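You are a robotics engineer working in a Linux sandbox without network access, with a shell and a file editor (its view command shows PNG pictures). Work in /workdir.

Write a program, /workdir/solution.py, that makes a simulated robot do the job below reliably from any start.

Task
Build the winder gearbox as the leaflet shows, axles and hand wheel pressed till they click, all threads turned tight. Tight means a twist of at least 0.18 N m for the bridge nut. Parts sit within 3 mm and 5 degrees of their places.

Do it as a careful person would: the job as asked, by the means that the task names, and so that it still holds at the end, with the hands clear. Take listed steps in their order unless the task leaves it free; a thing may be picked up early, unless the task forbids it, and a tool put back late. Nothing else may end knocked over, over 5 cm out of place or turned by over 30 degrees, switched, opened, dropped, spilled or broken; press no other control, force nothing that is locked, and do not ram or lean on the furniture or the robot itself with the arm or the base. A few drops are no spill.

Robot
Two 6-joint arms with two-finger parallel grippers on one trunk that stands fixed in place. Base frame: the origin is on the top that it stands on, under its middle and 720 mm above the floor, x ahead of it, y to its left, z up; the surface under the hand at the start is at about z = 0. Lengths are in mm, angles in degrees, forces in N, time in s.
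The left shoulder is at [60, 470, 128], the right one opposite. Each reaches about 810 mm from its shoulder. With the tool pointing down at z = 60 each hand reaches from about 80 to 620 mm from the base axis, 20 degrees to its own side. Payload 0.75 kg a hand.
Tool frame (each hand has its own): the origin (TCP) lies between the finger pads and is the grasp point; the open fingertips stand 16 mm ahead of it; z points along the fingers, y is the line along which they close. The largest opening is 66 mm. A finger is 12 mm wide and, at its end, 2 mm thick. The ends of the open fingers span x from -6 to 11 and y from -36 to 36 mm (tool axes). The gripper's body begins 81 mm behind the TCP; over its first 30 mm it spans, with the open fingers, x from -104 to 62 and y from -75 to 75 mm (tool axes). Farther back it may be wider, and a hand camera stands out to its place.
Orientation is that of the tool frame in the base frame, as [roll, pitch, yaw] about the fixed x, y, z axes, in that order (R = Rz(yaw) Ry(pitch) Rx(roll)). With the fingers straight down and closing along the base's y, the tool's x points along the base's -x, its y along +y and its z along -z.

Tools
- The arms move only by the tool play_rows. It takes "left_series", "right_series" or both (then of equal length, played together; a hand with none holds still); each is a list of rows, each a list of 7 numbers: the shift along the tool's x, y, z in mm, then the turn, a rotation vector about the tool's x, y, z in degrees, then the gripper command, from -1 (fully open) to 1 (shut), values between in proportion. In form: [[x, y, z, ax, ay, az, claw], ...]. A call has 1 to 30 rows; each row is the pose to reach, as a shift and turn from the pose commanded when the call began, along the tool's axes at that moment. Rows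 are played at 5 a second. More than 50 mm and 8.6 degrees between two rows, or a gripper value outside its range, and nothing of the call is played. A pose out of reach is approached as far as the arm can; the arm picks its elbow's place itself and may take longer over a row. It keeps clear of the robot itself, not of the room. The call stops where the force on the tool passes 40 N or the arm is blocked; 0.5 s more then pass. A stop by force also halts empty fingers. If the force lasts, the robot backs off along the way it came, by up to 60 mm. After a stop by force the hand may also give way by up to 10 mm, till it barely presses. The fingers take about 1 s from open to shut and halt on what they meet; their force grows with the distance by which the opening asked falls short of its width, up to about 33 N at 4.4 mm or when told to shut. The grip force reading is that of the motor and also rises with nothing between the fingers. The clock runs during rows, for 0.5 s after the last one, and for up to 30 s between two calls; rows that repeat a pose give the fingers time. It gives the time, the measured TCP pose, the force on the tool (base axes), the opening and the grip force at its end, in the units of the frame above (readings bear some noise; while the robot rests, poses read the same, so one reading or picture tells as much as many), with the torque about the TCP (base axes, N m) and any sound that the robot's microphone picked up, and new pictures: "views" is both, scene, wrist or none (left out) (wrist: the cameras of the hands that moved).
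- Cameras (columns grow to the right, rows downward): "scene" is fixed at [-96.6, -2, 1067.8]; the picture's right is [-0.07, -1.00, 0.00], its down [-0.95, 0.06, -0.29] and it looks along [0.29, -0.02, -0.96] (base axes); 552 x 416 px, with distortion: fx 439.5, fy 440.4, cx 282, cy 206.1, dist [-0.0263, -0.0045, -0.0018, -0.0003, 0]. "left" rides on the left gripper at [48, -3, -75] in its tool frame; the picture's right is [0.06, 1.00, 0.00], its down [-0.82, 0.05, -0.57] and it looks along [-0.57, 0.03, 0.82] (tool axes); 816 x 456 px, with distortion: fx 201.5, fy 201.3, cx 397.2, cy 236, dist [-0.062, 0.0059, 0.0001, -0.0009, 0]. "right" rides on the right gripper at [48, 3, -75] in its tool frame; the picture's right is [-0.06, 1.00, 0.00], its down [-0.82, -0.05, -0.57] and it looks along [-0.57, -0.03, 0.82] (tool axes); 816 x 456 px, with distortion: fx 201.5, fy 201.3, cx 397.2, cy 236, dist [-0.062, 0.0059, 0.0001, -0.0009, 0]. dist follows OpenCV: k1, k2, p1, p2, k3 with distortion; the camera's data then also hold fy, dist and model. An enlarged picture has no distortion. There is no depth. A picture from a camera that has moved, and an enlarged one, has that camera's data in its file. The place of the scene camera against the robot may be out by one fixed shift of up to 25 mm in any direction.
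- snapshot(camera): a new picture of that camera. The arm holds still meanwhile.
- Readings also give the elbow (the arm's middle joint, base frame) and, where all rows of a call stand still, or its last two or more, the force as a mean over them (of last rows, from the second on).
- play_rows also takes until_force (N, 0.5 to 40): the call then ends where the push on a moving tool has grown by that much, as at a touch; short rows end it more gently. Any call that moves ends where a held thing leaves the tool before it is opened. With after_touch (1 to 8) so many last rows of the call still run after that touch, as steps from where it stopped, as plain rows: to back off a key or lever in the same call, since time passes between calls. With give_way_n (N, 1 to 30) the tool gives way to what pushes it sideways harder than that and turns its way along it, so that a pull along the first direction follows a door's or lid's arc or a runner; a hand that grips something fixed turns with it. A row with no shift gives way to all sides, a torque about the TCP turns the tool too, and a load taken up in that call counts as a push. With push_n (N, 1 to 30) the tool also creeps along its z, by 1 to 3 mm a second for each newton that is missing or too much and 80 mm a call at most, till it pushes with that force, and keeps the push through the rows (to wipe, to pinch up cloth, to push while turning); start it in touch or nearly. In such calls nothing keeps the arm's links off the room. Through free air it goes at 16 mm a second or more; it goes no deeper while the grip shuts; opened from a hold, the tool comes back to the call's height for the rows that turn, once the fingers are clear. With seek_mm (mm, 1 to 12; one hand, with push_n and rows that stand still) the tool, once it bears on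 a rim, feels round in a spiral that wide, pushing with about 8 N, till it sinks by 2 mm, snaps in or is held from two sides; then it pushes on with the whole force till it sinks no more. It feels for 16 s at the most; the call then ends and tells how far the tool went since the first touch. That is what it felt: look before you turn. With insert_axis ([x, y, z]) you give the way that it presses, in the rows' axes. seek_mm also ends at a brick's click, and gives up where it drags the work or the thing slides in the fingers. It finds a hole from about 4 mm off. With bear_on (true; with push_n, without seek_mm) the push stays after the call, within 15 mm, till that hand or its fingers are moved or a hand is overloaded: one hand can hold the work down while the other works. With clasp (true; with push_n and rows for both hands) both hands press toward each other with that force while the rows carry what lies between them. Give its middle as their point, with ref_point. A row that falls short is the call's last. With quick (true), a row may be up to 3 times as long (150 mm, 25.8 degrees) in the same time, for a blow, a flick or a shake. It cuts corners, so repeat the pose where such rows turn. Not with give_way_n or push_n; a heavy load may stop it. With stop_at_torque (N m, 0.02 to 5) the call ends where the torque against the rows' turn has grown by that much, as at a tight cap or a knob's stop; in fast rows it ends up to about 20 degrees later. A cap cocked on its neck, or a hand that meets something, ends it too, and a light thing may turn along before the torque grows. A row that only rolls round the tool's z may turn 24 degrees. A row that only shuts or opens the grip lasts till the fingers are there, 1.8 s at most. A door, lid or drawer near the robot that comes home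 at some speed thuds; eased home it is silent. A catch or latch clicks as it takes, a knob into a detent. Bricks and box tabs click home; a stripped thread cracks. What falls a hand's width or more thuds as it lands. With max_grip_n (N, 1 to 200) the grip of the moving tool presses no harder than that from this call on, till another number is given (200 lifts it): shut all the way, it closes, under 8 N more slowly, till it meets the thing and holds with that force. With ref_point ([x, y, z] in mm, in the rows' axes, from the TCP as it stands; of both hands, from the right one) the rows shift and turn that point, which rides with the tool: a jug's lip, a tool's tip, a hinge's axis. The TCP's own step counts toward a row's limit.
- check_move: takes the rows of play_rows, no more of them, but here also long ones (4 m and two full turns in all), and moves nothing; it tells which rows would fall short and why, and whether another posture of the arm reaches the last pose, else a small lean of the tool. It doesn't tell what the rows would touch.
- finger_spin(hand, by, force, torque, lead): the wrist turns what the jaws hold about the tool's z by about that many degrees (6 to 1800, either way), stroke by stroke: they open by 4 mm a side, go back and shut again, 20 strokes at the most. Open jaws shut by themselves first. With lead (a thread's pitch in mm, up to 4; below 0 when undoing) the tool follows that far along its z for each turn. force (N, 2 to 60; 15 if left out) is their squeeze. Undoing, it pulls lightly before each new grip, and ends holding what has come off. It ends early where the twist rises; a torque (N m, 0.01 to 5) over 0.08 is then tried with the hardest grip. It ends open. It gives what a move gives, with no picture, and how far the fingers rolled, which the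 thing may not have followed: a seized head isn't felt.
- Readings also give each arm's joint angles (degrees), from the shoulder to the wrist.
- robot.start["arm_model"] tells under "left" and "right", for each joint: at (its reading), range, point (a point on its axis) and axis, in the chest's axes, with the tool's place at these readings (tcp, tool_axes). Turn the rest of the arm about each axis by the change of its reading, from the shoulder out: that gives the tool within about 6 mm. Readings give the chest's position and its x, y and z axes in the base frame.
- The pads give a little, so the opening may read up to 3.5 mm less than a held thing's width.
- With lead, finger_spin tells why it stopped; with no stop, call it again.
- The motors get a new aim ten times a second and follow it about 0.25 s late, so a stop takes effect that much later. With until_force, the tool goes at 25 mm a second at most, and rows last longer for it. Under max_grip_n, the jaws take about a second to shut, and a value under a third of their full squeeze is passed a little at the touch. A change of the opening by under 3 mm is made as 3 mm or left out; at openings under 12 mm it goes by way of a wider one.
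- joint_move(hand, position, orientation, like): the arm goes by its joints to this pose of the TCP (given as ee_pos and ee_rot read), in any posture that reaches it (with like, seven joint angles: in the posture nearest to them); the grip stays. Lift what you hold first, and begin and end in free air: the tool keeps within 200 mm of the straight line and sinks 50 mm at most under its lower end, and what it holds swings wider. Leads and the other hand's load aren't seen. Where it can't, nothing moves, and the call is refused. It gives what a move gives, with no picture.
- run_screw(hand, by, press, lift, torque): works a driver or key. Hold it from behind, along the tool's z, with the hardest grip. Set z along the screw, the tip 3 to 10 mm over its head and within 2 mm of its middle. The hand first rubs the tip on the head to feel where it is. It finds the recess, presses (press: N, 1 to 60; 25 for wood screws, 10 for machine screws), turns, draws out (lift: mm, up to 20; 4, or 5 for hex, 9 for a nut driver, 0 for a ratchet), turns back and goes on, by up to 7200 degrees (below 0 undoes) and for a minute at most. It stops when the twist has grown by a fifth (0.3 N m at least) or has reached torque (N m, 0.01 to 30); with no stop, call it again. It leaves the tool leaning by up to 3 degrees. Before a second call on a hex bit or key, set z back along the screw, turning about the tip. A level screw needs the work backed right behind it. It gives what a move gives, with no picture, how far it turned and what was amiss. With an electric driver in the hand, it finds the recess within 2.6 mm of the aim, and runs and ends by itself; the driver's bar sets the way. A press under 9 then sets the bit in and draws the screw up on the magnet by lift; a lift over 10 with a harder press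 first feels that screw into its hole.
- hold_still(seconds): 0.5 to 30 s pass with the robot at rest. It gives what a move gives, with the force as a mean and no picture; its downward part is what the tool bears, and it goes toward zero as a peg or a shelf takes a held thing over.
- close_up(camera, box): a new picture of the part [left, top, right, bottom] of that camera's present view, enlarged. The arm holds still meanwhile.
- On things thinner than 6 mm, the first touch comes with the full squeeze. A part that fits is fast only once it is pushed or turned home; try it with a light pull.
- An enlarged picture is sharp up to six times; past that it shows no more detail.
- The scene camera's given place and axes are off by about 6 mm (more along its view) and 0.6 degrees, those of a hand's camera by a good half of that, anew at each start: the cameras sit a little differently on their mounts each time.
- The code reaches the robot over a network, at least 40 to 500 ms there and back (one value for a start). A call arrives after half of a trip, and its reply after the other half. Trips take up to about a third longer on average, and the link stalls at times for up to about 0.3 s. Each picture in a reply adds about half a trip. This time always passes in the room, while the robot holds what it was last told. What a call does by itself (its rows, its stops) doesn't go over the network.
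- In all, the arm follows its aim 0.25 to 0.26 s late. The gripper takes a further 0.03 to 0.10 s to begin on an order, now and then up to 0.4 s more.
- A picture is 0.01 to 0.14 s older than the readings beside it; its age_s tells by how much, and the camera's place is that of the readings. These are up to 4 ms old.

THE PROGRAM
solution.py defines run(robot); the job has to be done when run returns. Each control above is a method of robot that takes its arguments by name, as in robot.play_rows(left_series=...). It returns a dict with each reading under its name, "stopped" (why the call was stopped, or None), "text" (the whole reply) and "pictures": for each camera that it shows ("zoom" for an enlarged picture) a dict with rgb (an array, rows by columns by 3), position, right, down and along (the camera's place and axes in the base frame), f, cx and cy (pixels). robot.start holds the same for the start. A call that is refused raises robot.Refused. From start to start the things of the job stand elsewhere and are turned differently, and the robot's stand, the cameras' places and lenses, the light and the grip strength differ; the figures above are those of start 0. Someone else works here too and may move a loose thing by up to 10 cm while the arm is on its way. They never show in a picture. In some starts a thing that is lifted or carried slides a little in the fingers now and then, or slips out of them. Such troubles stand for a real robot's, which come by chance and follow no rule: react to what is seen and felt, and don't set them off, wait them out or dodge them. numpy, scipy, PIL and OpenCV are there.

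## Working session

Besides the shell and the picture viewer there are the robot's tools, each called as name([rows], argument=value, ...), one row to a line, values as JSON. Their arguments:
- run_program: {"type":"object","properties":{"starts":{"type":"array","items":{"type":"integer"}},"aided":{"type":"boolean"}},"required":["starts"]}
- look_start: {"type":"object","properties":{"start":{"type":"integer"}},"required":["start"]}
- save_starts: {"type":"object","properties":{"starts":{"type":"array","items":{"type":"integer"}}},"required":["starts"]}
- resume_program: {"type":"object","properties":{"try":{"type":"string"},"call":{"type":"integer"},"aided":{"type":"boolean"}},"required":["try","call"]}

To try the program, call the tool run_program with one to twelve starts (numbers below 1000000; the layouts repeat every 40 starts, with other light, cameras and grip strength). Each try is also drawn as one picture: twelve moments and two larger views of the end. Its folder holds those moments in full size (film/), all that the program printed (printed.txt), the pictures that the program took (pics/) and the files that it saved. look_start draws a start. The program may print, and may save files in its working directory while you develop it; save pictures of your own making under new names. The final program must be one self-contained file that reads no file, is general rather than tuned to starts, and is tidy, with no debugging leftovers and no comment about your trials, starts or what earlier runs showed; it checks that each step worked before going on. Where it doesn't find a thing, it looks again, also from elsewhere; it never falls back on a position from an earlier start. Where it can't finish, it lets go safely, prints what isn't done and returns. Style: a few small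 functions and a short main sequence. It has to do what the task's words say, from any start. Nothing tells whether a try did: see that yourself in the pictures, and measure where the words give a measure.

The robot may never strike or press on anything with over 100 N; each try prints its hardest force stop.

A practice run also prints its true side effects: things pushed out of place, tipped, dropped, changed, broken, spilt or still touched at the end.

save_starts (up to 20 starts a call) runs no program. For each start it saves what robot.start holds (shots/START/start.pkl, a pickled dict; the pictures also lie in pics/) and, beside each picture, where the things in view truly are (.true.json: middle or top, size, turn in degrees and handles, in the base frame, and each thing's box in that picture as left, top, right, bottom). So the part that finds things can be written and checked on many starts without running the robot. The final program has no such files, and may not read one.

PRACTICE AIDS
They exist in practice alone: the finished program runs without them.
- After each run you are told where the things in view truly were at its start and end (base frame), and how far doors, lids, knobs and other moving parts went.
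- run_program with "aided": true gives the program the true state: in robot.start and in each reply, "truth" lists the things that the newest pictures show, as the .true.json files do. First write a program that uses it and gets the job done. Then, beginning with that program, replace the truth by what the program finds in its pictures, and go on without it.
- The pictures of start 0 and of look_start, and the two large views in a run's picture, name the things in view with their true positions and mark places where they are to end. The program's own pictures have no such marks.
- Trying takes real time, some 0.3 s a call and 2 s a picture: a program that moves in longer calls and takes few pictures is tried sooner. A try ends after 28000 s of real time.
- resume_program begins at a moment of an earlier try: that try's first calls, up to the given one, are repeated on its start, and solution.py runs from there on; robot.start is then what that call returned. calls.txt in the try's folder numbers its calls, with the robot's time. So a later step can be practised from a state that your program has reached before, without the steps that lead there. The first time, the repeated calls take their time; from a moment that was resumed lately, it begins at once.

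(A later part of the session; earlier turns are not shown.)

```bash
cd /workdir && ls && wc -l src/*.py && cat src/h_job.py
```

```text
old
pics
runs
shots
solution.py
src
start0
tmp
  121 src/a_math.py
  169 src/b_shapes.py
  153 src/c_vision.py
  223 src/d_arm.py
   82 src/dev.py
   86 src/e_cal.py
  149 src/f_plan.py
  221 src/g_find.py
  585 src/h_job.py
    6 src/x_exp.py
 1795 total


# ---------------------------------------------------------------- the bench

Step = namedtuple("Step", "name x z entry")  # a seat on the bed, and the height at which the part meets its pin
LEAFLET = [*(Step("axle", i * PITCH, AXLE_FOOT, BED_TOP) for i in range(-2, 3)),
           Step("short spacer", 0, 16, 70), Step("medium spacer", PITCH, 16, 70), Step("long spacer", 2 * PITCH, 16, 70),
           Step("input gear", -2 * PITCH, 16, 70), Step("double gear", -PITCH, 16, 70), Step("double gear", 0, 25, 70),
           Step("double gear", PITCH, 34, 70), Step("output gear", 2 * PITCH, 43, 70),
           Step("pillar", -STUD_X, 16, 78), Step("pillar", STUD_X, 16, 78), Step("bridge", 0, 64, 78),
           Step("nut", -STUD_X, 70, 78), Step("nut", STUD_X, 70, 78), Step("hand wheel", -2 * PITCH, 75, 83)]


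class Bench:
    """The two arms and all that is known to stand on the table."""

    def __init__(self, robot):
        readings = dict(robot.start)
        self.arms = [Arm(robot, side, readings) for side in (1, -1)]
        self.bed, self.rack = Thing("bed", NOWHERE), Thing("rack", NOWHERE)
        self.backdrop, self.rests, self.tours, self.calibrated = 340, [], 0, False
        self.last, self.loose, self.meshed = LEAFLET[0], 0, True
        self.things = [self.bed, self.rack, *(Thing("stud", shift(x, 0, BED_TOP), self.bed) for x in (-STUD_X, STUD_X)),
                       *(Thing("axle", shift(38 * i, 0, AXLE_FOOT), self.rack) for i in range(-2, 3)),
                       *(Thing(step.name, NOWHERE) for step in LEAFLET if step.name != "axle")]

    def others(self, part):
        return [thing for thing in self.things if thing is not part]

    def family(self, part):
        """The part and what rides on it, but for what may turn its teeth any way."""
        return [part] + [thing for thing in self.things if thing.base is part and not thing.shape.toothed]

    def is_free(self, place):
        return all(thing.gap(place + UP) > 5 for thing in self.things)

    def held(self, arm):
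        return next((thing for thing in self.things if thing.base is arm), None)

    def open_steps(self):
        """What is left to do, in order; the farthest axle hole comes first, so that the nearer ones can pass axles on."""
        steps = [step for step in LEAFLET if all(thing.step != step for thing in self.things)]
        axles = sorted((step for step in steps if step.name == "axle"),
                       key=lambda step: -norm(carry(self.bed.T, (step.x, 0, 0)) - SHOULDER))
        return axles + steps[len(axles):]

    @property
    def pops(self):
        return sum(arm.pops for arm in self.arms)

    def unclicked(self):
        fits = [thing for thing in self.things if thing.step and thing.name in ("axle", "hand wheel")]
        return fits if sum(arm.clicks for arm in self.arms) + self.loose < len(fits) else []

    def slack_nuts(self):
        return [thing for thing in self.things if thing.step and thing.name == "nut" and not thing.tight]

    def make_way(self, arm):
        """Parks the other arm; a stop of either arm shifts the commands of both, so both are sent afresh."""
        for other in self.arms:
            parking = downward((250, 470 * other.side, 230), 180)
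            if other is not arm and norm((other.T - parking)[:3, 3]) > 40:
                other.travel(parking, rest=0)
                for each in self.arms:
                    each.astray = True

    def tour(self):
        """Pictures of the whole table top, taken from other places each time."""
        aside = (0, 0, 30, -25)[self.tours % 4]
        self.tours += 1
        for arm in [arm for arm in self.arms if not self.held(arm)]:
            self.make_way(arm)
            arm.opening = 66
            for x, y in ((320, 120), (125, 100), (135, 260), (320, 300), (300, 500)):
                arm.travel(downward((x, (y + aside) * arm.side, 270), 180 + aside), rest=4)
                yield arm.look()


# ---------------------------------------------------------------- handling


def holds(arm, part):
    return abs(arm.width + 1.5 - GRIPS[part.name].width) < 2.7


def approach(move, part, height):
    """The hand's pose with the fingertips so high above the part's foot."""
    yaw = move.pick_yaw
    if part.name == "bridge":
        yaw += wrap(2 * (heading(part.T[:3, 0]) - yaw)) / 2
    return hand_at(part.place + UP * height, yaw, move.lean) @ shift(TIP[0] * (part.name == "nut"), 0, 0)


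def hover(bench, move, part):
    bench.make_way(move.arm)
    move.arm.opening = GRIPS[part.name].width + 12
    move.arm.travel(approach(move, part, CLEAR + 5 - part.place[2]), rest=4)


def grasp(bench, move, part):
    arm, grip = move.arm, GRIPS[part.name]
    hover(bench, move, part)
    for reach, height, step in ((12, part.shape.height + 8, 20), (3, grip.height, 8)):
        if not locate(bench, arm, part, reach):
            raise Trouble(f"the {part.name} is not where it was")
        arm.lower(approach(move, part, height), step, rest=4 if reach > 3 else 2)
    arm.grip(0)
    held = inv(arm.T) @ part.T
    P('gripped', arm.width, carry(inv(held), TIP))
    if not holds(arm, part):
        raise Trouble(f"the fingers missed the {part.name}")
    held[1, 3] -= carry(held, UP * grip.height)[1]
    part.origin, part.stance, part.base, part.at = part.T, (move.place_yaw, move.lean), arm, held


def pick(bench, move, part):
    grasp(bench, move, part)
    part.step = None
    move.arm.glide(pose(UP * 20) @ move.arm.T, rest=0)
    move.arm.glide(pose(UP * max(0, CLEAR - part.place[2])) @ move.arm.T, step=30, rest=0)


def let_go(arm, part, base, T):
    arm.glide(arm.T, rest=0)
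    arm.grip(arm.width + 12, max_grip_n=200)
    part.base = base
    part.T = T
    arm.rise(CLEAR + 15, rest=3)


def clear_hands(bench):
    """Lifts both hands out of the work and notes what they have lost."""
    for arm in bench.arms:
        part = bench.held(arm)
        if part and not holds(arm, part):
            part.lose()
        if not bench.held(arm):
            arm.grip(min(66, arm.width + 12), max_grip_n=200)
        if carry(arm.T, TIP)[2] < CLEAR + 60:
            arm.rise(CLEAR + 60)


def turned_to_place(part, place):
    """The pose that the held part gets at this place when the hand turns as planned."""
    return pose(place, (0, 0, heading((downward(place, *part.stance) @ part.at)[:3, 0])))


def set_down(bench, part, T):
    """Stands the held part on the table."""
    arm = part.base
    arm.travel(pose(UP * CLEAR) @ T @ inv(part.at), rest=0)
    arm.glide(pose(UP * 18) @ T @ inv(part.at), step=25, rest=4)
    see_held(arm.look(part.cage(8)), part)
    arm.lower(pose(UP * 5) @ T @ inv(part.at))
    arm.glide(pose(-UP - arm.lag) @ T @ inv(part.at), step=3)
    let_go(arm, part, None, T)


FEELERS = (0.6, 0), (0.6, 0), (1.9, 0), (-0.7, 0), (0.6, 1.3), (0.6, -1.3), (3.1, 0), (-1.9, 0), (4.3, 0), (-3.1, 0)


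class Fitting:
    """A held part on its way to its seat on the bed."""

    def __init__(self, bench, part, step):
        self.bench, self.arm, self.part, self.step = bench, part.base, part, step
        self.arm.snapped = False

    @property
    def seat(self):
        """The part's pose on the bed: turned as the hand was planned to stand, and so that its teeth mesh."""
        bed, place = self.bench.bed.T, (self.step.x, 0, self.step.z)
        yaw = heading((inv(bed) @ turned_to_place(self.part, carry(bed, place)))[:3, 0]) * (self.part.name != "bridge")
        for gear in self.bench.things if "gear" in self.part.name else ():
            if gear.step and gear.shape.toothed and abs(gear.step.x + PITCH - self.step.x) < 1:
                yaw -= wrap(24 * yaw + 12 * heading(gear.at[:3, 0]) + 180) / 24
        return pose(place, (0, 0, yaw))

    @property
    def height(self):
        return carry(inv(self.bench.bed.T), self.part.place)[2]

    @property
    def offset(self):
        return norm(carry(inv(self.bench.bed.T @ self.seat), self.part.place)[:2])

    @property
    def clicked(self):
        return self.part.name == "axle" and self.arm.snapped

    @property
    def entered(self):
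        return self.clicked or self.height < self.step.entry - (1.2 if self.part.name == "nut" else 3.5)

    def hand(self, z, nudge=pose()):
        return self.bench.bed.T @ shift(0, 0, z - self.step.z) @ self.seat @ nudge @ inv(self.part.at)

    def come_over(self):
        self.bench.make_way(self.arm)
        self.arm.travel(self.hand(max(CLEAR, self.step.entry + 34)), rest=0)

    def line_up(self, above):
        """Holds the part over its seat and looks at both in one picture."""
        arm, part, bed = self.arm, self.part, self.bench.bed
        arm.glide(self.hand(self.step.entry + above), step=12, rest=4)
        if part.name == "input gear":
            arm.grip(0, max_grip_n=3)
        if not holds(arm, part):
            raise Trouble(f"the {part.name} has slipped")
        view = arm.look(np.vstack([part.cage(6), carry(bed.T, grid(42, 84) + (self.step.x, 0, BED_TOP))]))
        see_held(view, part)
        see_bed(self.bench, view)

    def touch(self, aside):
        """Lowers the part onto its pin or hole, so far off the middle."""
        point, entry = self.part.at[:3, 3], self.step.entry
        self.arm.lower(self.hand(entry + 5) @ shift(*aside, 0), rest=2)
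        self.arm.dip(point, carry(self.hand(entry) @ shift(*aside, 0), point), 7)

    def gauge(self):
        """The part rests at the entry's height, which tells how far off it sits along the camera's line of sight."""
        sight = self.part.place - carry(self.arm.T, self.arm.mount[:3, 3])
        tip('gauge', self)
        self.part.T = pose(sight * (self.step.entry - self.height) / sight[2]) @ self.part.T
        self.arm.glide(self.hand(self.step.entry + 14), rest=0)

    def coax(self):
        """Works a part that has caught on the bevel further in; one that bears beside it would only tip."""
        arm = self.arm
        for force in (0, 0, 12, 0) if self.part.name != "input gear" else (0,):
            if self.entered or self.height > self.step.entry - 1.5 and self.offset > 1.8:
                break
            if force:
                arm.glide(arm.T, rest=0)
                arm.push(force, self.part.place)
            else:
                arm.glide(pose(-UP * (3 + max(0, arm.lag[2]))) @ arm.T, step=2)
            tip('coax', self)

    def enter(self):
        """Starts the part on its pin or in its hole, feeling round if it does not go at once."""
        part = self.part
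        for aside in FEELERS:
            self.line_up(30 if part.name == "axle" else 18)
            if part.name == "nut":
                self.touch((0, 4.5))
                self.gauge()
            self.touch(aside)
            tip('enter', self)
            self.coax()
            if part.name == "input gear":
                see_held(self.arm.look(part.cage(12)), part)
            if self.entered:
                return
            if self.height > self.step.entry + 2:
                self.gauge()
        raise Trouble(f"the {part.name} does not go on")

    def drop(self):
        """Lets the part fall the last bit onto its pin, which a push aside would spring out of the bed."""
        arm, entry = self.arm, self.step.entry
        self.line_up(18)
        self.line_up(7)
        for _ in range(8):
            if not 2 < self.height - entry < 5:
                arm.glide(pose(UP * np.clip(entry + 3.5 - self.height, -2, 2)) @ arm.T, step=1)
            point = self.part.at[:3, 3]
            arm.centre(point, carry(self.hand(self.height), point), 0.35)
            tip('drop', self)
            if self.height - entry < 6 and self.offset < 0.4:
                break
        arm.grip(arm.width + 5)

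    def sink(self):
        """Lowers the part to its seat; one that lands on a neighbour is lifted and turned or shifted a little."""
        turns = [(spin(2, turn), depth) for turn, depth in ((5, 1), (-5, 1), (0, 5), (7.5, 5))]
        shifts = [(shift(x, y, 0), 3) for x, y in ((0, 1.5), (0, -1.5), (1.5, 0), (-1.5, 0))]
        for i, (nudge, depth) in enumerate([(pose(), 1)] + (turns if self.part.shape.toothed else shifts)):
            if i:
                self.arm.glide(self.hand(self.height + 3, nudge), step=2, rest=1)
            self.arm.glide(self.hand(self.step.z - depth, nudge), step=8)
            tip('down' if not i else 'again', self)
            if self.offset > 5:
                break
            if self.clicked or self.height < self.step.z + (2.5 if self.part.name == "bridge" else 4):
                return
        raise Trouble(f"the {self.part.name} does not go down")

    def release(self):
        let_go(self.arm, self.part, self.bench.bed, self.bench.bed.T @ self.seat)


THREAD = 2170  # degrees that a nut turns from the top of its stud down to the bridge
TIGHT = 0.27  # N m, with a margin for the reading's noise


def stroke(arm, step, drag):
    """Turns the wrist as far as it goes; returns whether the twist stayed light all the way."""
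    while arm.command[5] < 149:
        if not arm.roll(min(150, arm.command[5] + 29.5 * step), step, stop_at_torque=0.15) or arm.torque > drag + 0.15:
            return False
    return True


def wrench(arm, drag):
    """Leans on the turn degree by degree; returns whether the twist outgrew the wrist's own drag by enough."""
    for _ in range(15):
        if arm.torque > drag + TIGHT:
            return True
        arm.roll(arm.command[5] + 1, 2)
    return False


def run_down(arm, nut):
    """Turns the held nut stroke by stroke, following it down its stud, till it is tight."""
    low = min(0, 5 - carry(inv(nut.T), carry(arm.T, TIP))[2]) - 2
    start, drag = pose(UP * (low + min(nut.turned, THREAD) / 360)) @ arm.T, [0.15]
    for count in range(12):
        if count:
            arm.grip(38)
        arm.play([np.r_[arm.aim(pose(-UP * min(nut.turned, THREAD) / 360) @ start)[:5], arm.command[5]]])
        if count:
            arm.roll(-150, 22)
            arm.grip(0)
        if not holds(arm, nut):
            break
        begun = arm.q[5]
        try:
            light = stroke(arm, 10.1 if nut.turned < THREAD - 320 else 2.5, np.median(drag))
        finally:
            nut.turned += arm.q[5] - begun
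        P('turned', nut.turned, carry(inv(start), arm.T[:3, 3]), arm.reading('ft_force'), arm.torque)
        if light:
            drag.append(arm.torque)
        elif nut.turned > THREAD - 600 and wrench(arm, np.median(drag)):
            nut.tight = True
            P('tight', nut.turned, arm.torque, np.array(drag), carry(inv(start), arm.T[:3, 3]))
            return
    raise Trouble("the nut does not come tight")


def tighten(bench, nut):
    """Screws down a nut that has been started on its stud; if it was let go, it is taken afresh."""
    if nut.base is bench.bed:
        grasp(bench, best_move(bench, nut, nut.T, nut.T, [0]), nut)
    arm = nut.base
    try:
        run_down(arm, nut)
    finally:
        let_go(arm, nut, bench.bed, bench.bed.T @ shift(nut.step.x, 0, nut.step.z + max(0, THREAD - nut.turned) / 360))
        see_seated(bench, arm, nut)


def press(bench, part):
    """Presses on a part's top with the shut fingertips; returns whether it is home and has stayed so.

    The hand wheel is met with one edge, right on its middle, or the gear under it would pry its axle loose."""
    wheel = part.name == "hand wheel"
    lean, point = (3, TIP + (4, 0, 0)) if wheel else (0, TIP)

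    def top(above=0):
        return carry(part.T, UP * (part.shape.height + above))

    def hand(above, aside=0):
        return downward(top(above) + aside, yaw, lean) @ pose(-point)

    _, yaw, arm = min(((*stance(bench, arm, top(), Grip(0, 0), lean, ALL_ROUND, part), arm) for arm in bench.arms), key=first)
    P('press', part.name, part.at[0, 3], arm.name, yaw)
    bench.make_way(arm)
    arm.opening, arm.snapped, pops = 0, False, arm.pops
    arm.travel(hand(35), rest=4)
    view = arm.look(carry(bench.bed.T, grid(42, 84) + (part.at[0, 3], 0, 40)))
    see_bed(bench, view)
    leaning = np.zeros(3) if wheel else see_top(bench, view, part)[1]
    P('leaning', leaning)
    arm.lower(hand(20, leaning))
    arm.lower(hand(5, leaning), rest=2)
    arm.dip(point, top(1.5) + leaning, 0)
    if norm(leaning) > 2 and arm.click(top(), 3) and not arm.snapped:
        arm.centre(point, top(1), 1)
    met = arm.click(top(), 36 if wheel else 26)
    P('pushed', (carry(arm.T, point) - top()) @ arm.T[:3, :3])
    arm.ease(top())
    arm.rise(CLEAR + 15)
    return met and (wheel or arm.pops == pops)


class Pinch:
    """Presses the axle under the input gear home: one hand lifts the gear by its wheel, the other pinches the axle."""

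    def __init__(self, bench, axle):
        self.bench, self.axle, self.wheel = bench, axle, next(thing for thing in bench.things if thing.name == "hand wheel")
        _, self.arm, self.yaw, self.lift = team_up(bench, axle, self.wheel)
        self.outward, self.meshed = spin(2, self.yaw)[:3, 0], True

    def go(self, back, above=0, step=4):
        """Brings the fingertips so far short of the axle; returns how high the gear is."""
        self.arm.glide(pose(UP * above) @ beside(self.axle.place, self.yaw, back), step, rest=3)
        height = see_from_side(self.bench, self.arm)
        if back < STANDBY:
            self.arm.centre(TIP, carry(beside(self.axle.place, self.yaw, back), TIP), 1.2, self.outward)
        return height

    def lift_gear(self):
        """Holds the gear up; one that sat on its neighbour's teeth is also turned a little."""
        arm, wheel, seat, perch = self.lift.arm, self.wheel, self.wheel.at, 0 if self.meshed else 8
        arm.opening, wheel.at = 54, pose(UP * perch) @ seat
        arm.travel(approach(self.lift, wheel, 60), rest=4)
        for reach, height, step in ((8, 23, 10), (3, 6, 5)):
            locate(self.bench, arm, wheel, reach)
            arm.lower(approach(self.lift, wheel, height), step, rest=3)
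        arm.grip(0, max_grip_n=3)
        arm.glide(wheel.T @ pose(UP * (GEAR_LIFT - perch), UP * 1.5 * perch) @ inv(wheel.T) @ arm.T, step=3)
        arm.play([arm.repose])
        wheel.at = seat

    def reach_in(self):
        """Pinches the axle under the lifted gear; returns whether it has it."""
        if not all(self.go(back) > 25 for back in (20, 9, 0)):
            return False
        self.arm.snapped = False
        self.arm.grip(0)
        return holds(self.arm, self.axle)

    def bear_down(self):
        """Feels for the hole, in case the axle came up with the gear, and pushes; returns whether it was borne."""
        arm = self.arm
        base, floor = arm.repose, carry(arm.T, TIP)[2] - 5
        q0, tip0 = arm.q, carry(arm.T, TIP)
        for down, aside in (*product([3], (0, 3, -3, 0)), *product(range(6, 28, 3), [0])):
            if arm.snapped or carry(arm.T, TIP)[2] < floor:
                break
            arm.play([base + arm.leads(carry(arm.T, TIP), aside * self.outward - down * UP)] * 3)
            P('RES', down, aside, (arm.q - q0), (carry(arm.T, TIP) - tip0) @ spin(2, self.yaw)[:3, :3], arm.reading('ft_force'), arm.width)
        arm.play([arm.repose] * 2)
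        return carry(arm.T, TIP)[2] > floor

    def let_go(self):
        self.lift.arm.grip(54, max_grip_n=200)
        self.arm.grip(13)
        self.meshed = self.go(STANDBY) < 5

    def run(self):
        bench, home = self.bench, False
        bench.make_way(self.arm)
        self.arm.opening = 13
        self.arm.travel(pose(UP * 100) @ beside(self.axle.place, self.yaw, STANDBY), rest=0)
        self.go(STANDBY, 40, 15)
        self.meshed = self.go(STANDBY, 5, 10) < 5
        for _ in range(8):
            pops = bench.pops
            try:
                self.lift_gear()
                if not home and self.reach_in():
                    self.lift.arm.grip(54, max_grip_n=200)
                    home = self.bear_down()
            finally:
                self.let_go()
            home = not bench.unclicked() or home and bench.pops == pops
            P('RES round', home, self.meshed)
            if home and self.meshed:
                break
        bench.meshed = self.meshed
        clear_hands(bench)


# ---------------------------------------------------------------- the job


def fetch(bench, step):
    """Takes up a part for this step; what is out of one hand's reach is passed on by way of a stop."""
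    for straight in (False, True):
        goal = bench.bed.T @ shift(step.x, 0, step.z)
        parts = [t for t in bench.things if t.name == step.name and not t.step and t.place[2] > NOWHERE[2, 3] / 2]
        if not parts:
            raise Trouble(f"the {step.name} is not to be seen")
        part = min(parts, key=lambda part: best_move(bench, part, part.T, goal, LEANS).cost)
        move = next_move(bench, part, goal, straight)
        P('move', part.name, part.place, move.cost, move.arm.name, move[2:5], move.goal is goal)
        pick(bench, move, part)
        if move.goal is goal:
            return part
        if part.name == "axle":
            fitting = Fitting(bench, part, LEAFLET[round(carry(inv(bench.bed.T), move.goal[:3, 3])[0] / PITCH) + 2])
            fitting.come_over()
            fitting.enter()
            fitting.release()
            part.step = fitting.step if fitting.clicked else None
        else:
            set_down(bench, part, turned_to_place(part, move.goal[:3, 3]))
    raise Trouble(f"the {step.name} is out of reach")


def install(bench, step):
    part = next(filter(None, map(bench.held, bench.arms)), None) or fetch(bench, step)
    arm, fitting = part.base, Fitting(bench, part, step)
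    checkpoint(bench, 'held')
    try:
        fitting.come_over()
        if part.name == "hand wheel":
            fitting.drop()
        else:
            fitting.enter()
        if part.name not in ("input gear", "nut", "hand wheel") and not fitting.clicked:
            fitting.sink()
        if part.name == "axle":
            arm.click(part.place, 19)
    except Trouble as trouble:
        P('SLIP?', trouble, arm.width)
        fell_on = not holds(arm, part) and norm((part.place - carry(bench.bed.T, (step.x, 0, 0)))[:2]) < 10
        if not (fell_on or fitting.clicked):
            raise
    part.step, bench.last = step, step
    bench.loose *= step != LEAFLET[-1]
    if part.name != "nut":
        fitting.release()
        see_seated(bench, arm, part)


def click_home(bench):
    """Presses what may have come loose, nearest to the last work first, till every fit has clicked and stayed so.

    The axle under the input gear has to wait for the hand wheel, by which that gear can be lifted."""
    covered = LEAFLET[8] not in bench.open_steps()
    for part in sorted(bench.unclicked(), key=lambda part: (abs(part.step.x - bench.last.x), part.name == "axle")):
        if not (covered and part.step == LEAFLET[0]):
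            for _ in range(4):
                if not bench.unclicked() or press(bench, part):
                    break
        elif bench.unclicked() and not bench.open_steps():
            Pinch(bench, part).run()
    if bench.unclicked():
        P('TROUBLE loose')
        bench.loose += 1


def build(bench):
    while bench.slack_nuts() or bench.unclicked() or bench.open_steps():
        checkpoint(bench, 'tighten' if bench.slack_nuts() else 'click' if bench.unclicked() else bench.open_steps()[0])
        if bench.slack_nuts():
            tighten(bench, bench.slack_nuts()[0])
        elif bench.unclicked() and not any(map(bench.held, bench.arms)):
            click_home(bench)
        else:
            install(bench, bench.open_steps()[0])


def work(bench):
    """Builds; after a setback it looks the table over and goes on."""
    for _ in range(LIMIT):
        try:
            if not bench.calibrated:
                calibrate(bench)
            survey(bench)
            build(bench)
            return
        except Trouble as trouble:
            print("Setback:", trouble)
            P('TROUBLE', trouble)
            clear_hands(bench)


def withdraw(bench):
    """Puts back what is still held and parks both hands."""
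    clear_hands(bench)
    for part in filter(None, map(bench.held, bench.arms)):
        set_down(bench, part, part.origin)
    bench.make_way(None)


def main(bench):
    for stage in (work, withdraw):
        try:
            stage(bench)
        except Trouble as trouble:
            print("Stopped:", trouble)
    undone = [f"fitting the {step.name}" for step in bench.open_steps()]
    if bench.loose or bench.unclicked():
        undone.append("clicking every axle and the hand wheel home")
    if not bench.meshed:
        undone.append("meshing the input gear")
    if bench.slack_nuts():
        undone.append("turning both nuts tight")
    print("Not done: " + ", ".join(undone) if undone else "The gearbox is built.")
    P('DONE' if not undone else 'TROUBLE undone %s' % undone[:2])
```

```bash
cd /workdir && cat src/a_math.py src/b_shapes.py src/c_vision.py
```

```text
import re
from collections import namedtuple
from itertools import product

import cv2
import numpy as np
from numpy.linalg import inv, norm
from scipy.ndimage import gaussian_filter1d
from scipy.optimize import least_squares
from scipy.spatial.transform import Rotation

UP = np.array([0.0, 0.0, 1.0])

# ---------------------------------------------------------------- poses (mm, degrees)


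def pose(place=(0, 0, 0), turn=(0, 0, 0)):
    """A 4 x 4 pose from a place and a rotation vector."""
    T = np.eye(4)
    T[:3, :3] = cv2.Rodrigues(np.radians(np.array(turn, float)))[0]
    T[:3, 3] = place
    return T


def shift(x, y, z):
    return pose((x, y, z))


def spin(axis, angle):
    return pose(turn=np.eye(3)[axis] * angle)


def twist(x):
    return pose(x[:3], x[3:6])


def untwist(T):
    return np.r_[T[:3, 3], Rotation.from_matrix(T[:3, :3]).as_rotvec(degrees=True)]


def carry(T, points):
    return np.asarray(points, float) @ T[:3, :3].T + T[:3, 3]


def unit(v):
    return v / (norm(v, axis=-1, keepdims=True) + 1e-12)


def heading(v):
    return np.degrees(np.arctan2(v[1], v[0]))


def wrap(angle):
    return (angle + 180) % 360 - 180


def downward(place, yaw, lean=0):
    """Fingers down, the camera on the side `yaw`; `lean` tips the fingers away from it."""
    return pose(place, (0, 0, yaw)) @ spin(0, 180) @ spin(1, -lean)


# ---------------------------------------------------------------- arm geometry

SHOULDER = np.array([60.0, 470.0, 128.0])
UPPER_ARM, FOREARM, HAND = np.hypot(300, 60), 300.0, 199.7
CRANK = np.degrees(np.arctan2(60, 300))
STIFFNESS = np.array([1.4, 4.5, 3.8, 0.78, 1.55, 0.2])  # N m per degree
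FRICTION = np.array([0.35, 0.65, 0.6, 0.2, 0.2, 0.35])  # degrees that a joint trails its aim
WRIST, SHOULDER_ALONE = np.array([0, 0, 0, 1, 1, 1]), np.eye(6)[1]
MOUNT = {1: twist([47.6, -2.9, -74.1, -28.07, -26.45, 83.63]),
         -1: twist([48.0, 3.05, -74.7, -26.86, -28.53, 90.21])}


def links(q, side):
    """The frames after each joint: waist, shoulder, elbow, forearm roll, wrist pitch, tool roll."""
    frames = [pose(SHOULDER * [1, side, 1], (0, 0, q[0]))]
    for step in (spin(1, q[1]), pose((60, 0, 300), (0, q[2] - 90, 0)),
                 pose((FOREARM, 0, 0), (q[3], 0, 0)), spin(1, q[4]),
                 spin(1, 90) @ pose((0, 0, HAND), (0, 0, q[5]))):
        frames.append(frames[-1] @ step)
    return frames


def tool_at(q, side):
    return links(q, side)[-1]


def wrist_of(T, side):
    return T[:3, 3] - HAND * T[:3, 2] - SHOULDER * [1, side, 1]


def joints_for(T, side):
    wrist = wrist_of(T, side)
    span = norm(wrist)

    def corner(a, b, c):
        return np.degrees(np.arccos(np.clip((a * a + b * b - c * c) / (2 * a * b), -1, 1)))

    waist = heading(wrist)
    shoulder = heading((wrist[2], norm(wrist[:2]))) - corner(UPPER_ARM, span, FOREARM) - CRANK
    elbow = 180 - corner(UPPER_ARM, FOREARM, span) + CRANK
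    rest = inv(spin(2, waist) @ spin(1, shoulder + elbow - 90)) @ T @ spin(1, -90)
    return np.r_[waist, shoulder, elbow, Rotation.from_matrix(rest[:3, :3]).as_euler("XYX", degrees=True)]


def levers(q, side, point):
    """Which way and how far this point moves for a degree of each joint."""
    return np.radians([np.cross(frame[:3, axis], point - frame[:3, 3])
                       for frame, axis in zip(links(q, side), (2, 1, 1, 0, 1, 2))])


def leads(q, side, point, force):
    """How far each motor's aim must lead its joint for the arm to exert this force at this point."""
    return np.degrees(levers(q, side, point)) @ force / 1000 / STIFFNESS


def sag(q):
    """How far each motor's aim must lead its joint to bear the arm's weight."""
    upper, fore = np.sin(np.radians([q[1] + CRANK, q[1] + q[2]]))
    hand = leads(q, 1, carry(tool_at(q, 1), -100 * UP), 5.2 * UP)
    return hand - (0, 0.1 * upper + 0.53 * fore, 0.22 * fore, 0, 0, 0)


# ---------------------------------------------------------------- shapes

Tier = namedtuple("Tier", "foot top radius bevel teeth", defaults=(0, None))


def strokes(corners, spacing=1.0):
    """Points along a chain of corners, each with its direction, as rows of six."""
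    corners = np.asarray(corners, float)
    rows = []
    for a, b in zip(corners, corners[1:]):
        count = max(1, round(norm(b - a) / spacing))
        rows += [np.r_[a + (b - a) * (i + 0.5) / count, unit(b - a)] for i in range(count)]
    return np.array(rows)


def circle(radius, z, x=0.0):
    a = np.linspace(0, 2 * np.pi, int(20 + 3 * radius), endpoint=False)
    return np.c_[x + radius * np.cos(a), radius * np.sin(a), z + 0 * a, -np.sin(a), np.cos(a), 0 * a]


def toothed(count, flank, z):
    """The rim of a toothed face with a gap at angle 0; `flank` runs from a tooth's middle on, as (pitches, radius)."""
    pitches, r = np.transpose([(-s, r) for s, r in flank[:0:-1]] + flank)
    angles = 2 * np.pi / count * (np.arange(count)[:, None] + 0.5 + pitches)
    return np.vstack([strokes(np.c_[r * np.cos(a), r * np.sin(a), z + 0 * a], 2) for a in angles])


class Turned:
    """A round part standing on its foot: tiers about a bore with a bevelled mouth."""

    def __init__(self, *tiers, bore=0.0, mouth=0.0):
        self.tiers, self.bore = tiers, bore + mouth
        self.height, self.radius = tiers[-1].top, max(tier.radius for tier in tiers)
        self.half = np.array([self.radius, self.radius, self.height / 2])
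        self.face = max(tiers, key=lambda tier: tier.radius).top
        self.patch = circle((bore + tiers[-1].radius) / 2, self.height)[:, :3]
        teeth = [tier.teeth[0] for tier in tiers if tier.teeth]
        self.toothed = bool(teeth)
        self.turns = np.arange(0, 360 / min(teeth), 90 / max(teeth)) if teeth else [0]
        rims = [circle(self.bore, self.height)] if bore else []
        rims += [circle(bore, self.height - mouth)] if mouth else []
        for foot, top, radius, bevel, teeth in tiers:
            if teeth:
                rims.append(toothed(*teeth, top))
            else:
                rims += [circle(radius, foot), circle(radius - bevel, top)]
                rims += [circle(radius, top - bevel)] if bevel else []
        self.rims = np.vstack(rims)

    def edges(self, eye):
        found = [self.rims]
        for tier in self.tiers:
            for side in (1, -1) if not tier.teeth else ():
                a = np.arctan2(eye[1], eye[0]) + side * np.arccos(min(1, tier.radius / norm(eye[:2])))
                x, y = tier.radius * np.cos(a), tier.radius * np.sin(a)
                found.append(strokes([(x, y, tier.foot), (x, y, tier.top - tier.bevel)], 1.5))
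        return np.vstack(found)

    def gap(self, p):
        r, z = np.hypot(p[..., 0], p[..., 1]), p[..., 2]
        outside = [np.max([r - radius, foot - z, z - top, (r - radius + z - top + bevel) / 2], axis=0)
                   for foot, top, radius, bevel, _ in self.tiers]
        return np.maximum(np.min(outside, axis=0), self.bore - r if self.bore else -r - 9)


class Plate:
    """A slab with rounded corners and circles, as (x, radius), on its top."""

    def __init__(self, length, width, foot, height, corner, circles=()):
        self.half = np.array([length, width, height]) / 2
        self.height = self.face = height
        self.patch, self.turns, self.toothed = circle(10, height)[:, :3], np.arange(-2.1, 2.2, 0.7), False
        x, y = self.half[:2]
        sides = [strokes(ends, 3) for z in (foot, height) for s in (1, -1)
                 for ends in ([(corner - x, s * y, z), (x - corner, s * y, z)],
                              [(s * x, corner - y, z), (s * x, y - corner, z)])]
        self.rims = np.vstack(sides + [circle(radius, height, at) for at, radius in circles])

    def edges(self, eye):
        return self.rims

    def gap(self, p):
        return (abs(p - UP * self.half) - self.half).max(-1)


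class Fingers:
    """Both fingers in the tool frame, at some opening."""

    def __init__(self, width):
        self.width = width

    def edges(self, eye):
        return np.vstack([strokes((chain + [0, self.width / 2, 0]) * [1, s, 1])
                          for s in (1, -1) for chain in FINGER_EDGES])

    def gap(self, p):
        x, y, back = p[..., 0], abs(p[..., 1]) - self.width / 2, TIP[2] - p[..., 2]
        return np.max([-back, back - 100, 0.105 * back - y, y - np.interp(back, (0, 56, 96), (2, 26, 30)),
                       np.interp(back, (0, 70), (TIP[0] - 5, -29)) - x,
                       x - np.interp(back, (0, 54, 70), (TIP[0] + 5, 20, 30))], axis=0)


TIP = np.array([3.1, 0.0, 16.7])
FINGER_EDGES = TIP + [[(5, 2, 0), (10.5, 14.3, -28)], [(5, 0, 0), (-5, 0, 0)], [(-5, 0, 0), (-11.7, 1.85, -20)]]

PITCH, STUD_X, BED_TOP, AXLE_FOOT, REST_TOP = 36.35, 115.0, 16.0, 6.0, 12.0
WHEEL_TEETH = 24, [(0, 25.7), (0.075, 25.7), (0.225, 24), (0.3, 21.5), (0.5, 21.5)]
PINION_TEETH = 12, [(0, 13.7), (0.06, 13.7), (0.225, 12), (0.26, 9.5), (0.5, 9.5)]
LOBES = 12, [(0, 13), (0.3, 11.9), (0.5, 11.7)]


def tube(height):
    return Turned(Tier(0, height, 6.5, 0.4), bore=3.15, mouth=0.6)


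SHAPES = {
    "bed": Plate(260, 76.1, 2.6, BED_TOP, 8, [(i * PITCH, 3) for i in range(-2, 3)]
                 + [(i * PITCH, radius) for i in (-2, 2) for radius in (14.15, 16.95)]),
    "bridge": Plate(256, 30, 0, 6, 10, [(x, 3.45) for x in (-STUD_X, -PITCH, 0, PITCH, 2 * PITCH, STUD_X)] + [(-2 * PITCH, 7.45)]),
    "rack": Plate(190, 40, 0, 24, 4), "rest": Plate(170, 46, 0, 12, 2),
    "stud": Turned(Tier(0, 62, 3, 1.2)),
    "axle": Turned(Tier(1.2, 64, 3, 1.2)),
    "short spacer": tube(9), "medium spacer": tube(18), "long spacer": tube(27), "pillar": tube(48),
    "input gear": Turned(Tier(0, 8, 13.7, 0, PINION_TEETH), Tier(8, 59, 7, 0.4), Tier(59, 67, 5, 0.4),
                         bore=3.15, mouth=0.5),
    "double gear": Turned(Tier(0, 8, 25.7, 0, WHEEL_TEETH), Tier(8, 17, 13.7, 0, PINION_TEETH), bore=3.15),
    "output gear": Turned(Tier(0, 8, 25.7, 0, WHEEL_TEETH), Tier(8, 20, 15.3), bore=3.15),
    "nut": Turned(Tier(0, 4, 6.5), Tier(4, 15, 13, 0, LOBES), bore=3.15),
    "hand wheel": Turned(Tier(0, 15, 21, 2)),
}


NOWHERE = shift(0, 0, -999)


class Thing:
    """A shape at a pose; with a `base`, the pose is reckoned from that thing and rides with it."""

    def __init__(self, name, at, base=None, shape=None):
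        self.name, self.at, self.base, self.shape = name, at, base, shape or SHAPES[name]
        self.step = None  # the leaflet's step that it was fitted for
        self.origin = self.stance = None  # while held: where it stood, and the hand's yaw and lean for placing it
        self.turned, self.tight = 0, False  # of a nut

    @property
    def T(self):
        return self.at if self.base is None else self.base.T @ self.at

    @T.setter
    def T(self, T):
        self.at = T if self.base is None else inv(self.base.T) @ T

    def lose(self):
        self.at, self.base, self.step, self.turned = NOWHERE, None, None, 0

    def gap(self, points):
        """Roughly how far these points lie outside of it."""
        return self.shape.gap(carry(inv(self.T), points))

    @property
    def place(self):
        return self.T[:3, 3]

    def cage(self, margin):
        """The corners of a box round it."""
        x, y = self.shape.half[:2] + margin
        return carry(self.T, [(i * x, j * y, z) for i in (1, -1) for j in (1, -1) for z in (0, self.shape.height)])


# ---------------------------------------------------------------- pictures


class View:
    """A picture taken from the pose T, with the fingers that stand in it."""

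    def __init__(self, picture, T, fingers):
        self.rgb = picture["rgb"].astype(np.float32) + 8
        self.f = np.array([picture["f"], picture.get("fy", picture["f"])])
        self.centre = np.array([picture["cx"], picture["cy"]])
        self.T, self.fingers, self.slopes = T, fingers, {}
        self.size, self.white = np.array(self.rgb.shape[1::-1]), np.percentile(self.rgb[::4, ::4], 90, axis=(0, 1))

    def pixels(self, points, camera=None):
        p = carry(inv(self.T if camera is None else camera), points)
        return np.clip(p[..., :2] / np.maximum(p[..., 2:], 1e-3), -9, 9) * self.f + self.centre

    def sample(self, uv, image=None):
        """Colours at an array of pixels, NaN outside the picture."""
        uv = uv.astype(np.float32)
        return cv2.remap(self.rgb if image is None else image, uv[..., 0], uv[..., 1], cv2.INTER_LINEAR,
                         borderMode=cv2.BORDER_CONSTANT, borderValue=(np.nan,) * 4)

    def plan(self, z):
        """A map of what lies at the height z round the picture's middle: its cells and their log colours."""
        ray = self.T[:3, :3] @ np.r_[(self.size / 2 - self.centre) / self.f, 1]
        cells = self.T[:3, 3] + ray * (z - self.T[2, 3]) / ray[2] + square(270)
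        return cells, np.log(self.sample(self.pixels(cells)))

    def hides(self, points, screens):
        """Which points lie outside the picture, or behind the fingers or one of `screens`."""
        rays = points[:, None] + unit(self.T[:3, 3] - points)[:, None] * SIGHT_STEPS[:, None]
        hidden = (abs(self.pixels(points) / self.size - 0.5) > 0.495).any(1)
        for thing in screens:
            hidden |= (thing.gap(rays) < -0.05).any(1)
        return hidden | (self.fingers.gap(rays) < 0.3).any(1)

    def outline(self, things, screens=()):
        """The edges of these things that should show."""
        found = [moved(thing.T, thing.shape.edges(carry(inv(thing.T), self.T[:3, 3]))) for thing in things]
        edges = np.vstack(found)
        return edges[~self.hides(edges[:, :3], {*things, *screens})]

    def across(self, edges):
        """Each edge point's pixel, the way across the edge there, and the pixels per mm."""
        uv = self.pixels(edges[:, :3])
        along = self.pixels(edges[:, :3] + 0.1 * edges[:, 3:]) - uv
        depth = carry(inv(self.T), edges[:, :3])[:, 2:]
        return uv, unit(along[:, ::-1] * [1, -1]), self.f[0] / np.maximum(depth, 10)


SIGHT_STEPS = np.r_[0.5, 1, 2, 3, np.arange(4, 60, 2), np.arange(60, 260, 5)]


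def moved(T, edges):
    return np.c_[carry(T, edges[:, :3]), edges[:, 3:] @ T[:3, :3].T]


def trace(view, edges, reach):
    """Finds each edge within `reach` mm: its pixel, and the way across it, scaled to mm and by trust."""
    uv, normal, scale = view.across(edges)
    offsets = np.arange(-reach - 1, reach + 1, 0.1)
    line = uv[:, None] + (normal * scale)[:, None] * offsets[:, None]
    aside = (normal[:, ::-1] * [1, -1] * scale)[:, None]
    colours = np.mean([view.sample(line + aside * s) for s in (-0.25, 0, 0.25)], axis=0)
    sigma = max(1.2, 10 / np.median(scale))
    slope = np.nan_to_num(norm(gaussian_filter1d(colours, sigma, axis=1, order=1), axis=2))
    contrast = np.nan_to_num(2.5 * sigma * slope / gaussian_filter1d(colours.mean(2), sigma, axis=1))
    peak = (slope >= np.roll(slope, 1, 1)) & (slope > np.roll(slope, -1, 1)) & (abs(offsets) < reach)
    merit = peak * np.minimum(contrast, 0.3) * np.exp(-(offsets / reach) ** 2)
    rows, best = np.arange(len(uv)), np.clip(merit.argmax(1), 1, len(offsets) - 2)
    a, b, c = (slope[rows, best + i] for i in (-1, 0, 1))
    offset = offsets[best] + 0.1 * np.clip((a - c) / (2 * (a - 2 * b + c) - 1e-9), -1, 1)
    trust = (merit[rows, best] > 0) * np.clip(contrast[rows, best] / 0.15 - 0.3, 0, 1)
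    return uv + normal * scale * offset[:, None], normal / scale * trust[:, None]


def fit(view, T, edges, doubt, reaches=(1.5, 1.0, 0.6, 0.4)):
    """Refines the pose T of what has these edges; `doubt` is how far each freedom may be off.

    Returns the pose and the share of the edges that were met."""
    if len(edges) < 12:
        return T, 0.0
    edges, x = moved(inv(T), edges), np.zeros(6)
    for reach in reaches:
        uv, normal = trace(view, moved(T @ twist(x), edges), reach)

        def misfit(x):
            off = view.pixels(carry(T @ twist(x), edges[:, :3])) - uv
            return np.r_[(off * normal).sum(1), 0.05 * len(edges) ** 0.5 * x / doubt]

        x = least_squares(misfit, x, loss=lambda z: lenient(z, len(edges)), f_scale=reach / 3, max_nfev=20).x
    trust = norm(normal * view.across(moved(T @ twist(x), edges))[2], axis=1)
    return T @ twist(x), np.mean(trust * (abs(misfit(x)[:-6]) < 0.25 * trust))


def lenient(z, count):
    """A loss that forgives outliers among the first `count` residuals only."""
    loss = np.array([z, np.ones_like(z), np.zeros_like(z)])
    t = 1 + z[:count]
    loss[:, :count] = np.log(t), 1 / t, -1 / t ** 2
    return loss


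def match(view, edges, moves, blur):
    """How well the picture bears out these edges, shifted by each of `moves`: up to 1."""
    if len(edges) < 12:
        return np.zeros(len(moves))
    _, normal, scale = view.across(edges)
    sigma = max(0.8, round(2 * blur * np.median(scale)) / 2)
    if sigma not in view.slopes:
        smooth = cv2.GaussianBlur(np.log(view.rgb), (0, 0), sigma)
        view.slopes[sigma] = [cv2.Sobel(smooth, -1, i, 1 - i) * sigma * 0.3 for i in (1, 0)]
    uv = view.pixels(edges[:, :3] + moves[:, None])
    gx, gy = (np.nan_to_num(view.sample(uv, slope)) for slope in view.slopes[sigma])
    across, whole = ((gx * normal[:, :1] + gy * normal[:, 1:]) ** 2).sum(2), (gx ** 2 + gy ** 2).sum(2)
    return ((2 * across - whole) / (whole + 0.08 ** 2)).mean(1)


def grid(reach, step):
    x, y = np.meshgrid(*[np.arange(-reach, reach + step / 2, step)] * 2)
    return np.c_[x.ravel(), y.ravel(), 0 * x.ravel()]


def square(reach):
    """The cells of a map."""
    count = int(reach / 1.5)
    return grid(count * 1.5, 1.5).reshape(2 * count + 1, -1, 3)


def resemblance(field, pattern):
    """How like the pattern a map is round each cell, up to 1."""
    def mean(image, kernel):
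        return cv2.filter2D(image.astype(np.float32), -1, kernel / kernel.sum())

    known, filled = ~np.isnan(field), np.nan_to_num(field)
    shares, means, squares = ([mean(image, np.maximum(sign * pattern, 0)) for sign in (1, -1)]
                              for image in (known, filled, filled ** 2))
    seen = np.minimum(*shares) > 0.8
    means, squares = (np.array(sums) / np.maximum(shares, 0.5) for sums in (means, squares))
    return seen * (means[0] - means[1]) / 2 / np.sqrt(abs(squares.mean(0) - means.mean(0) ** 2) + 0.05 ** 2)


def peaks(cells, scores, count):
    """The highest summits of a map, as (score, place)."""
    summits = np.where(scores >= cv2.dilate(scores, np.ones((11, 11))), scores, -1).ravel()
    return [(summits[i], cells.reshape(-1, 3)[i]) for i in np.argsort(-summits)[:count]]


def first(pair):
    return pair[0]
```

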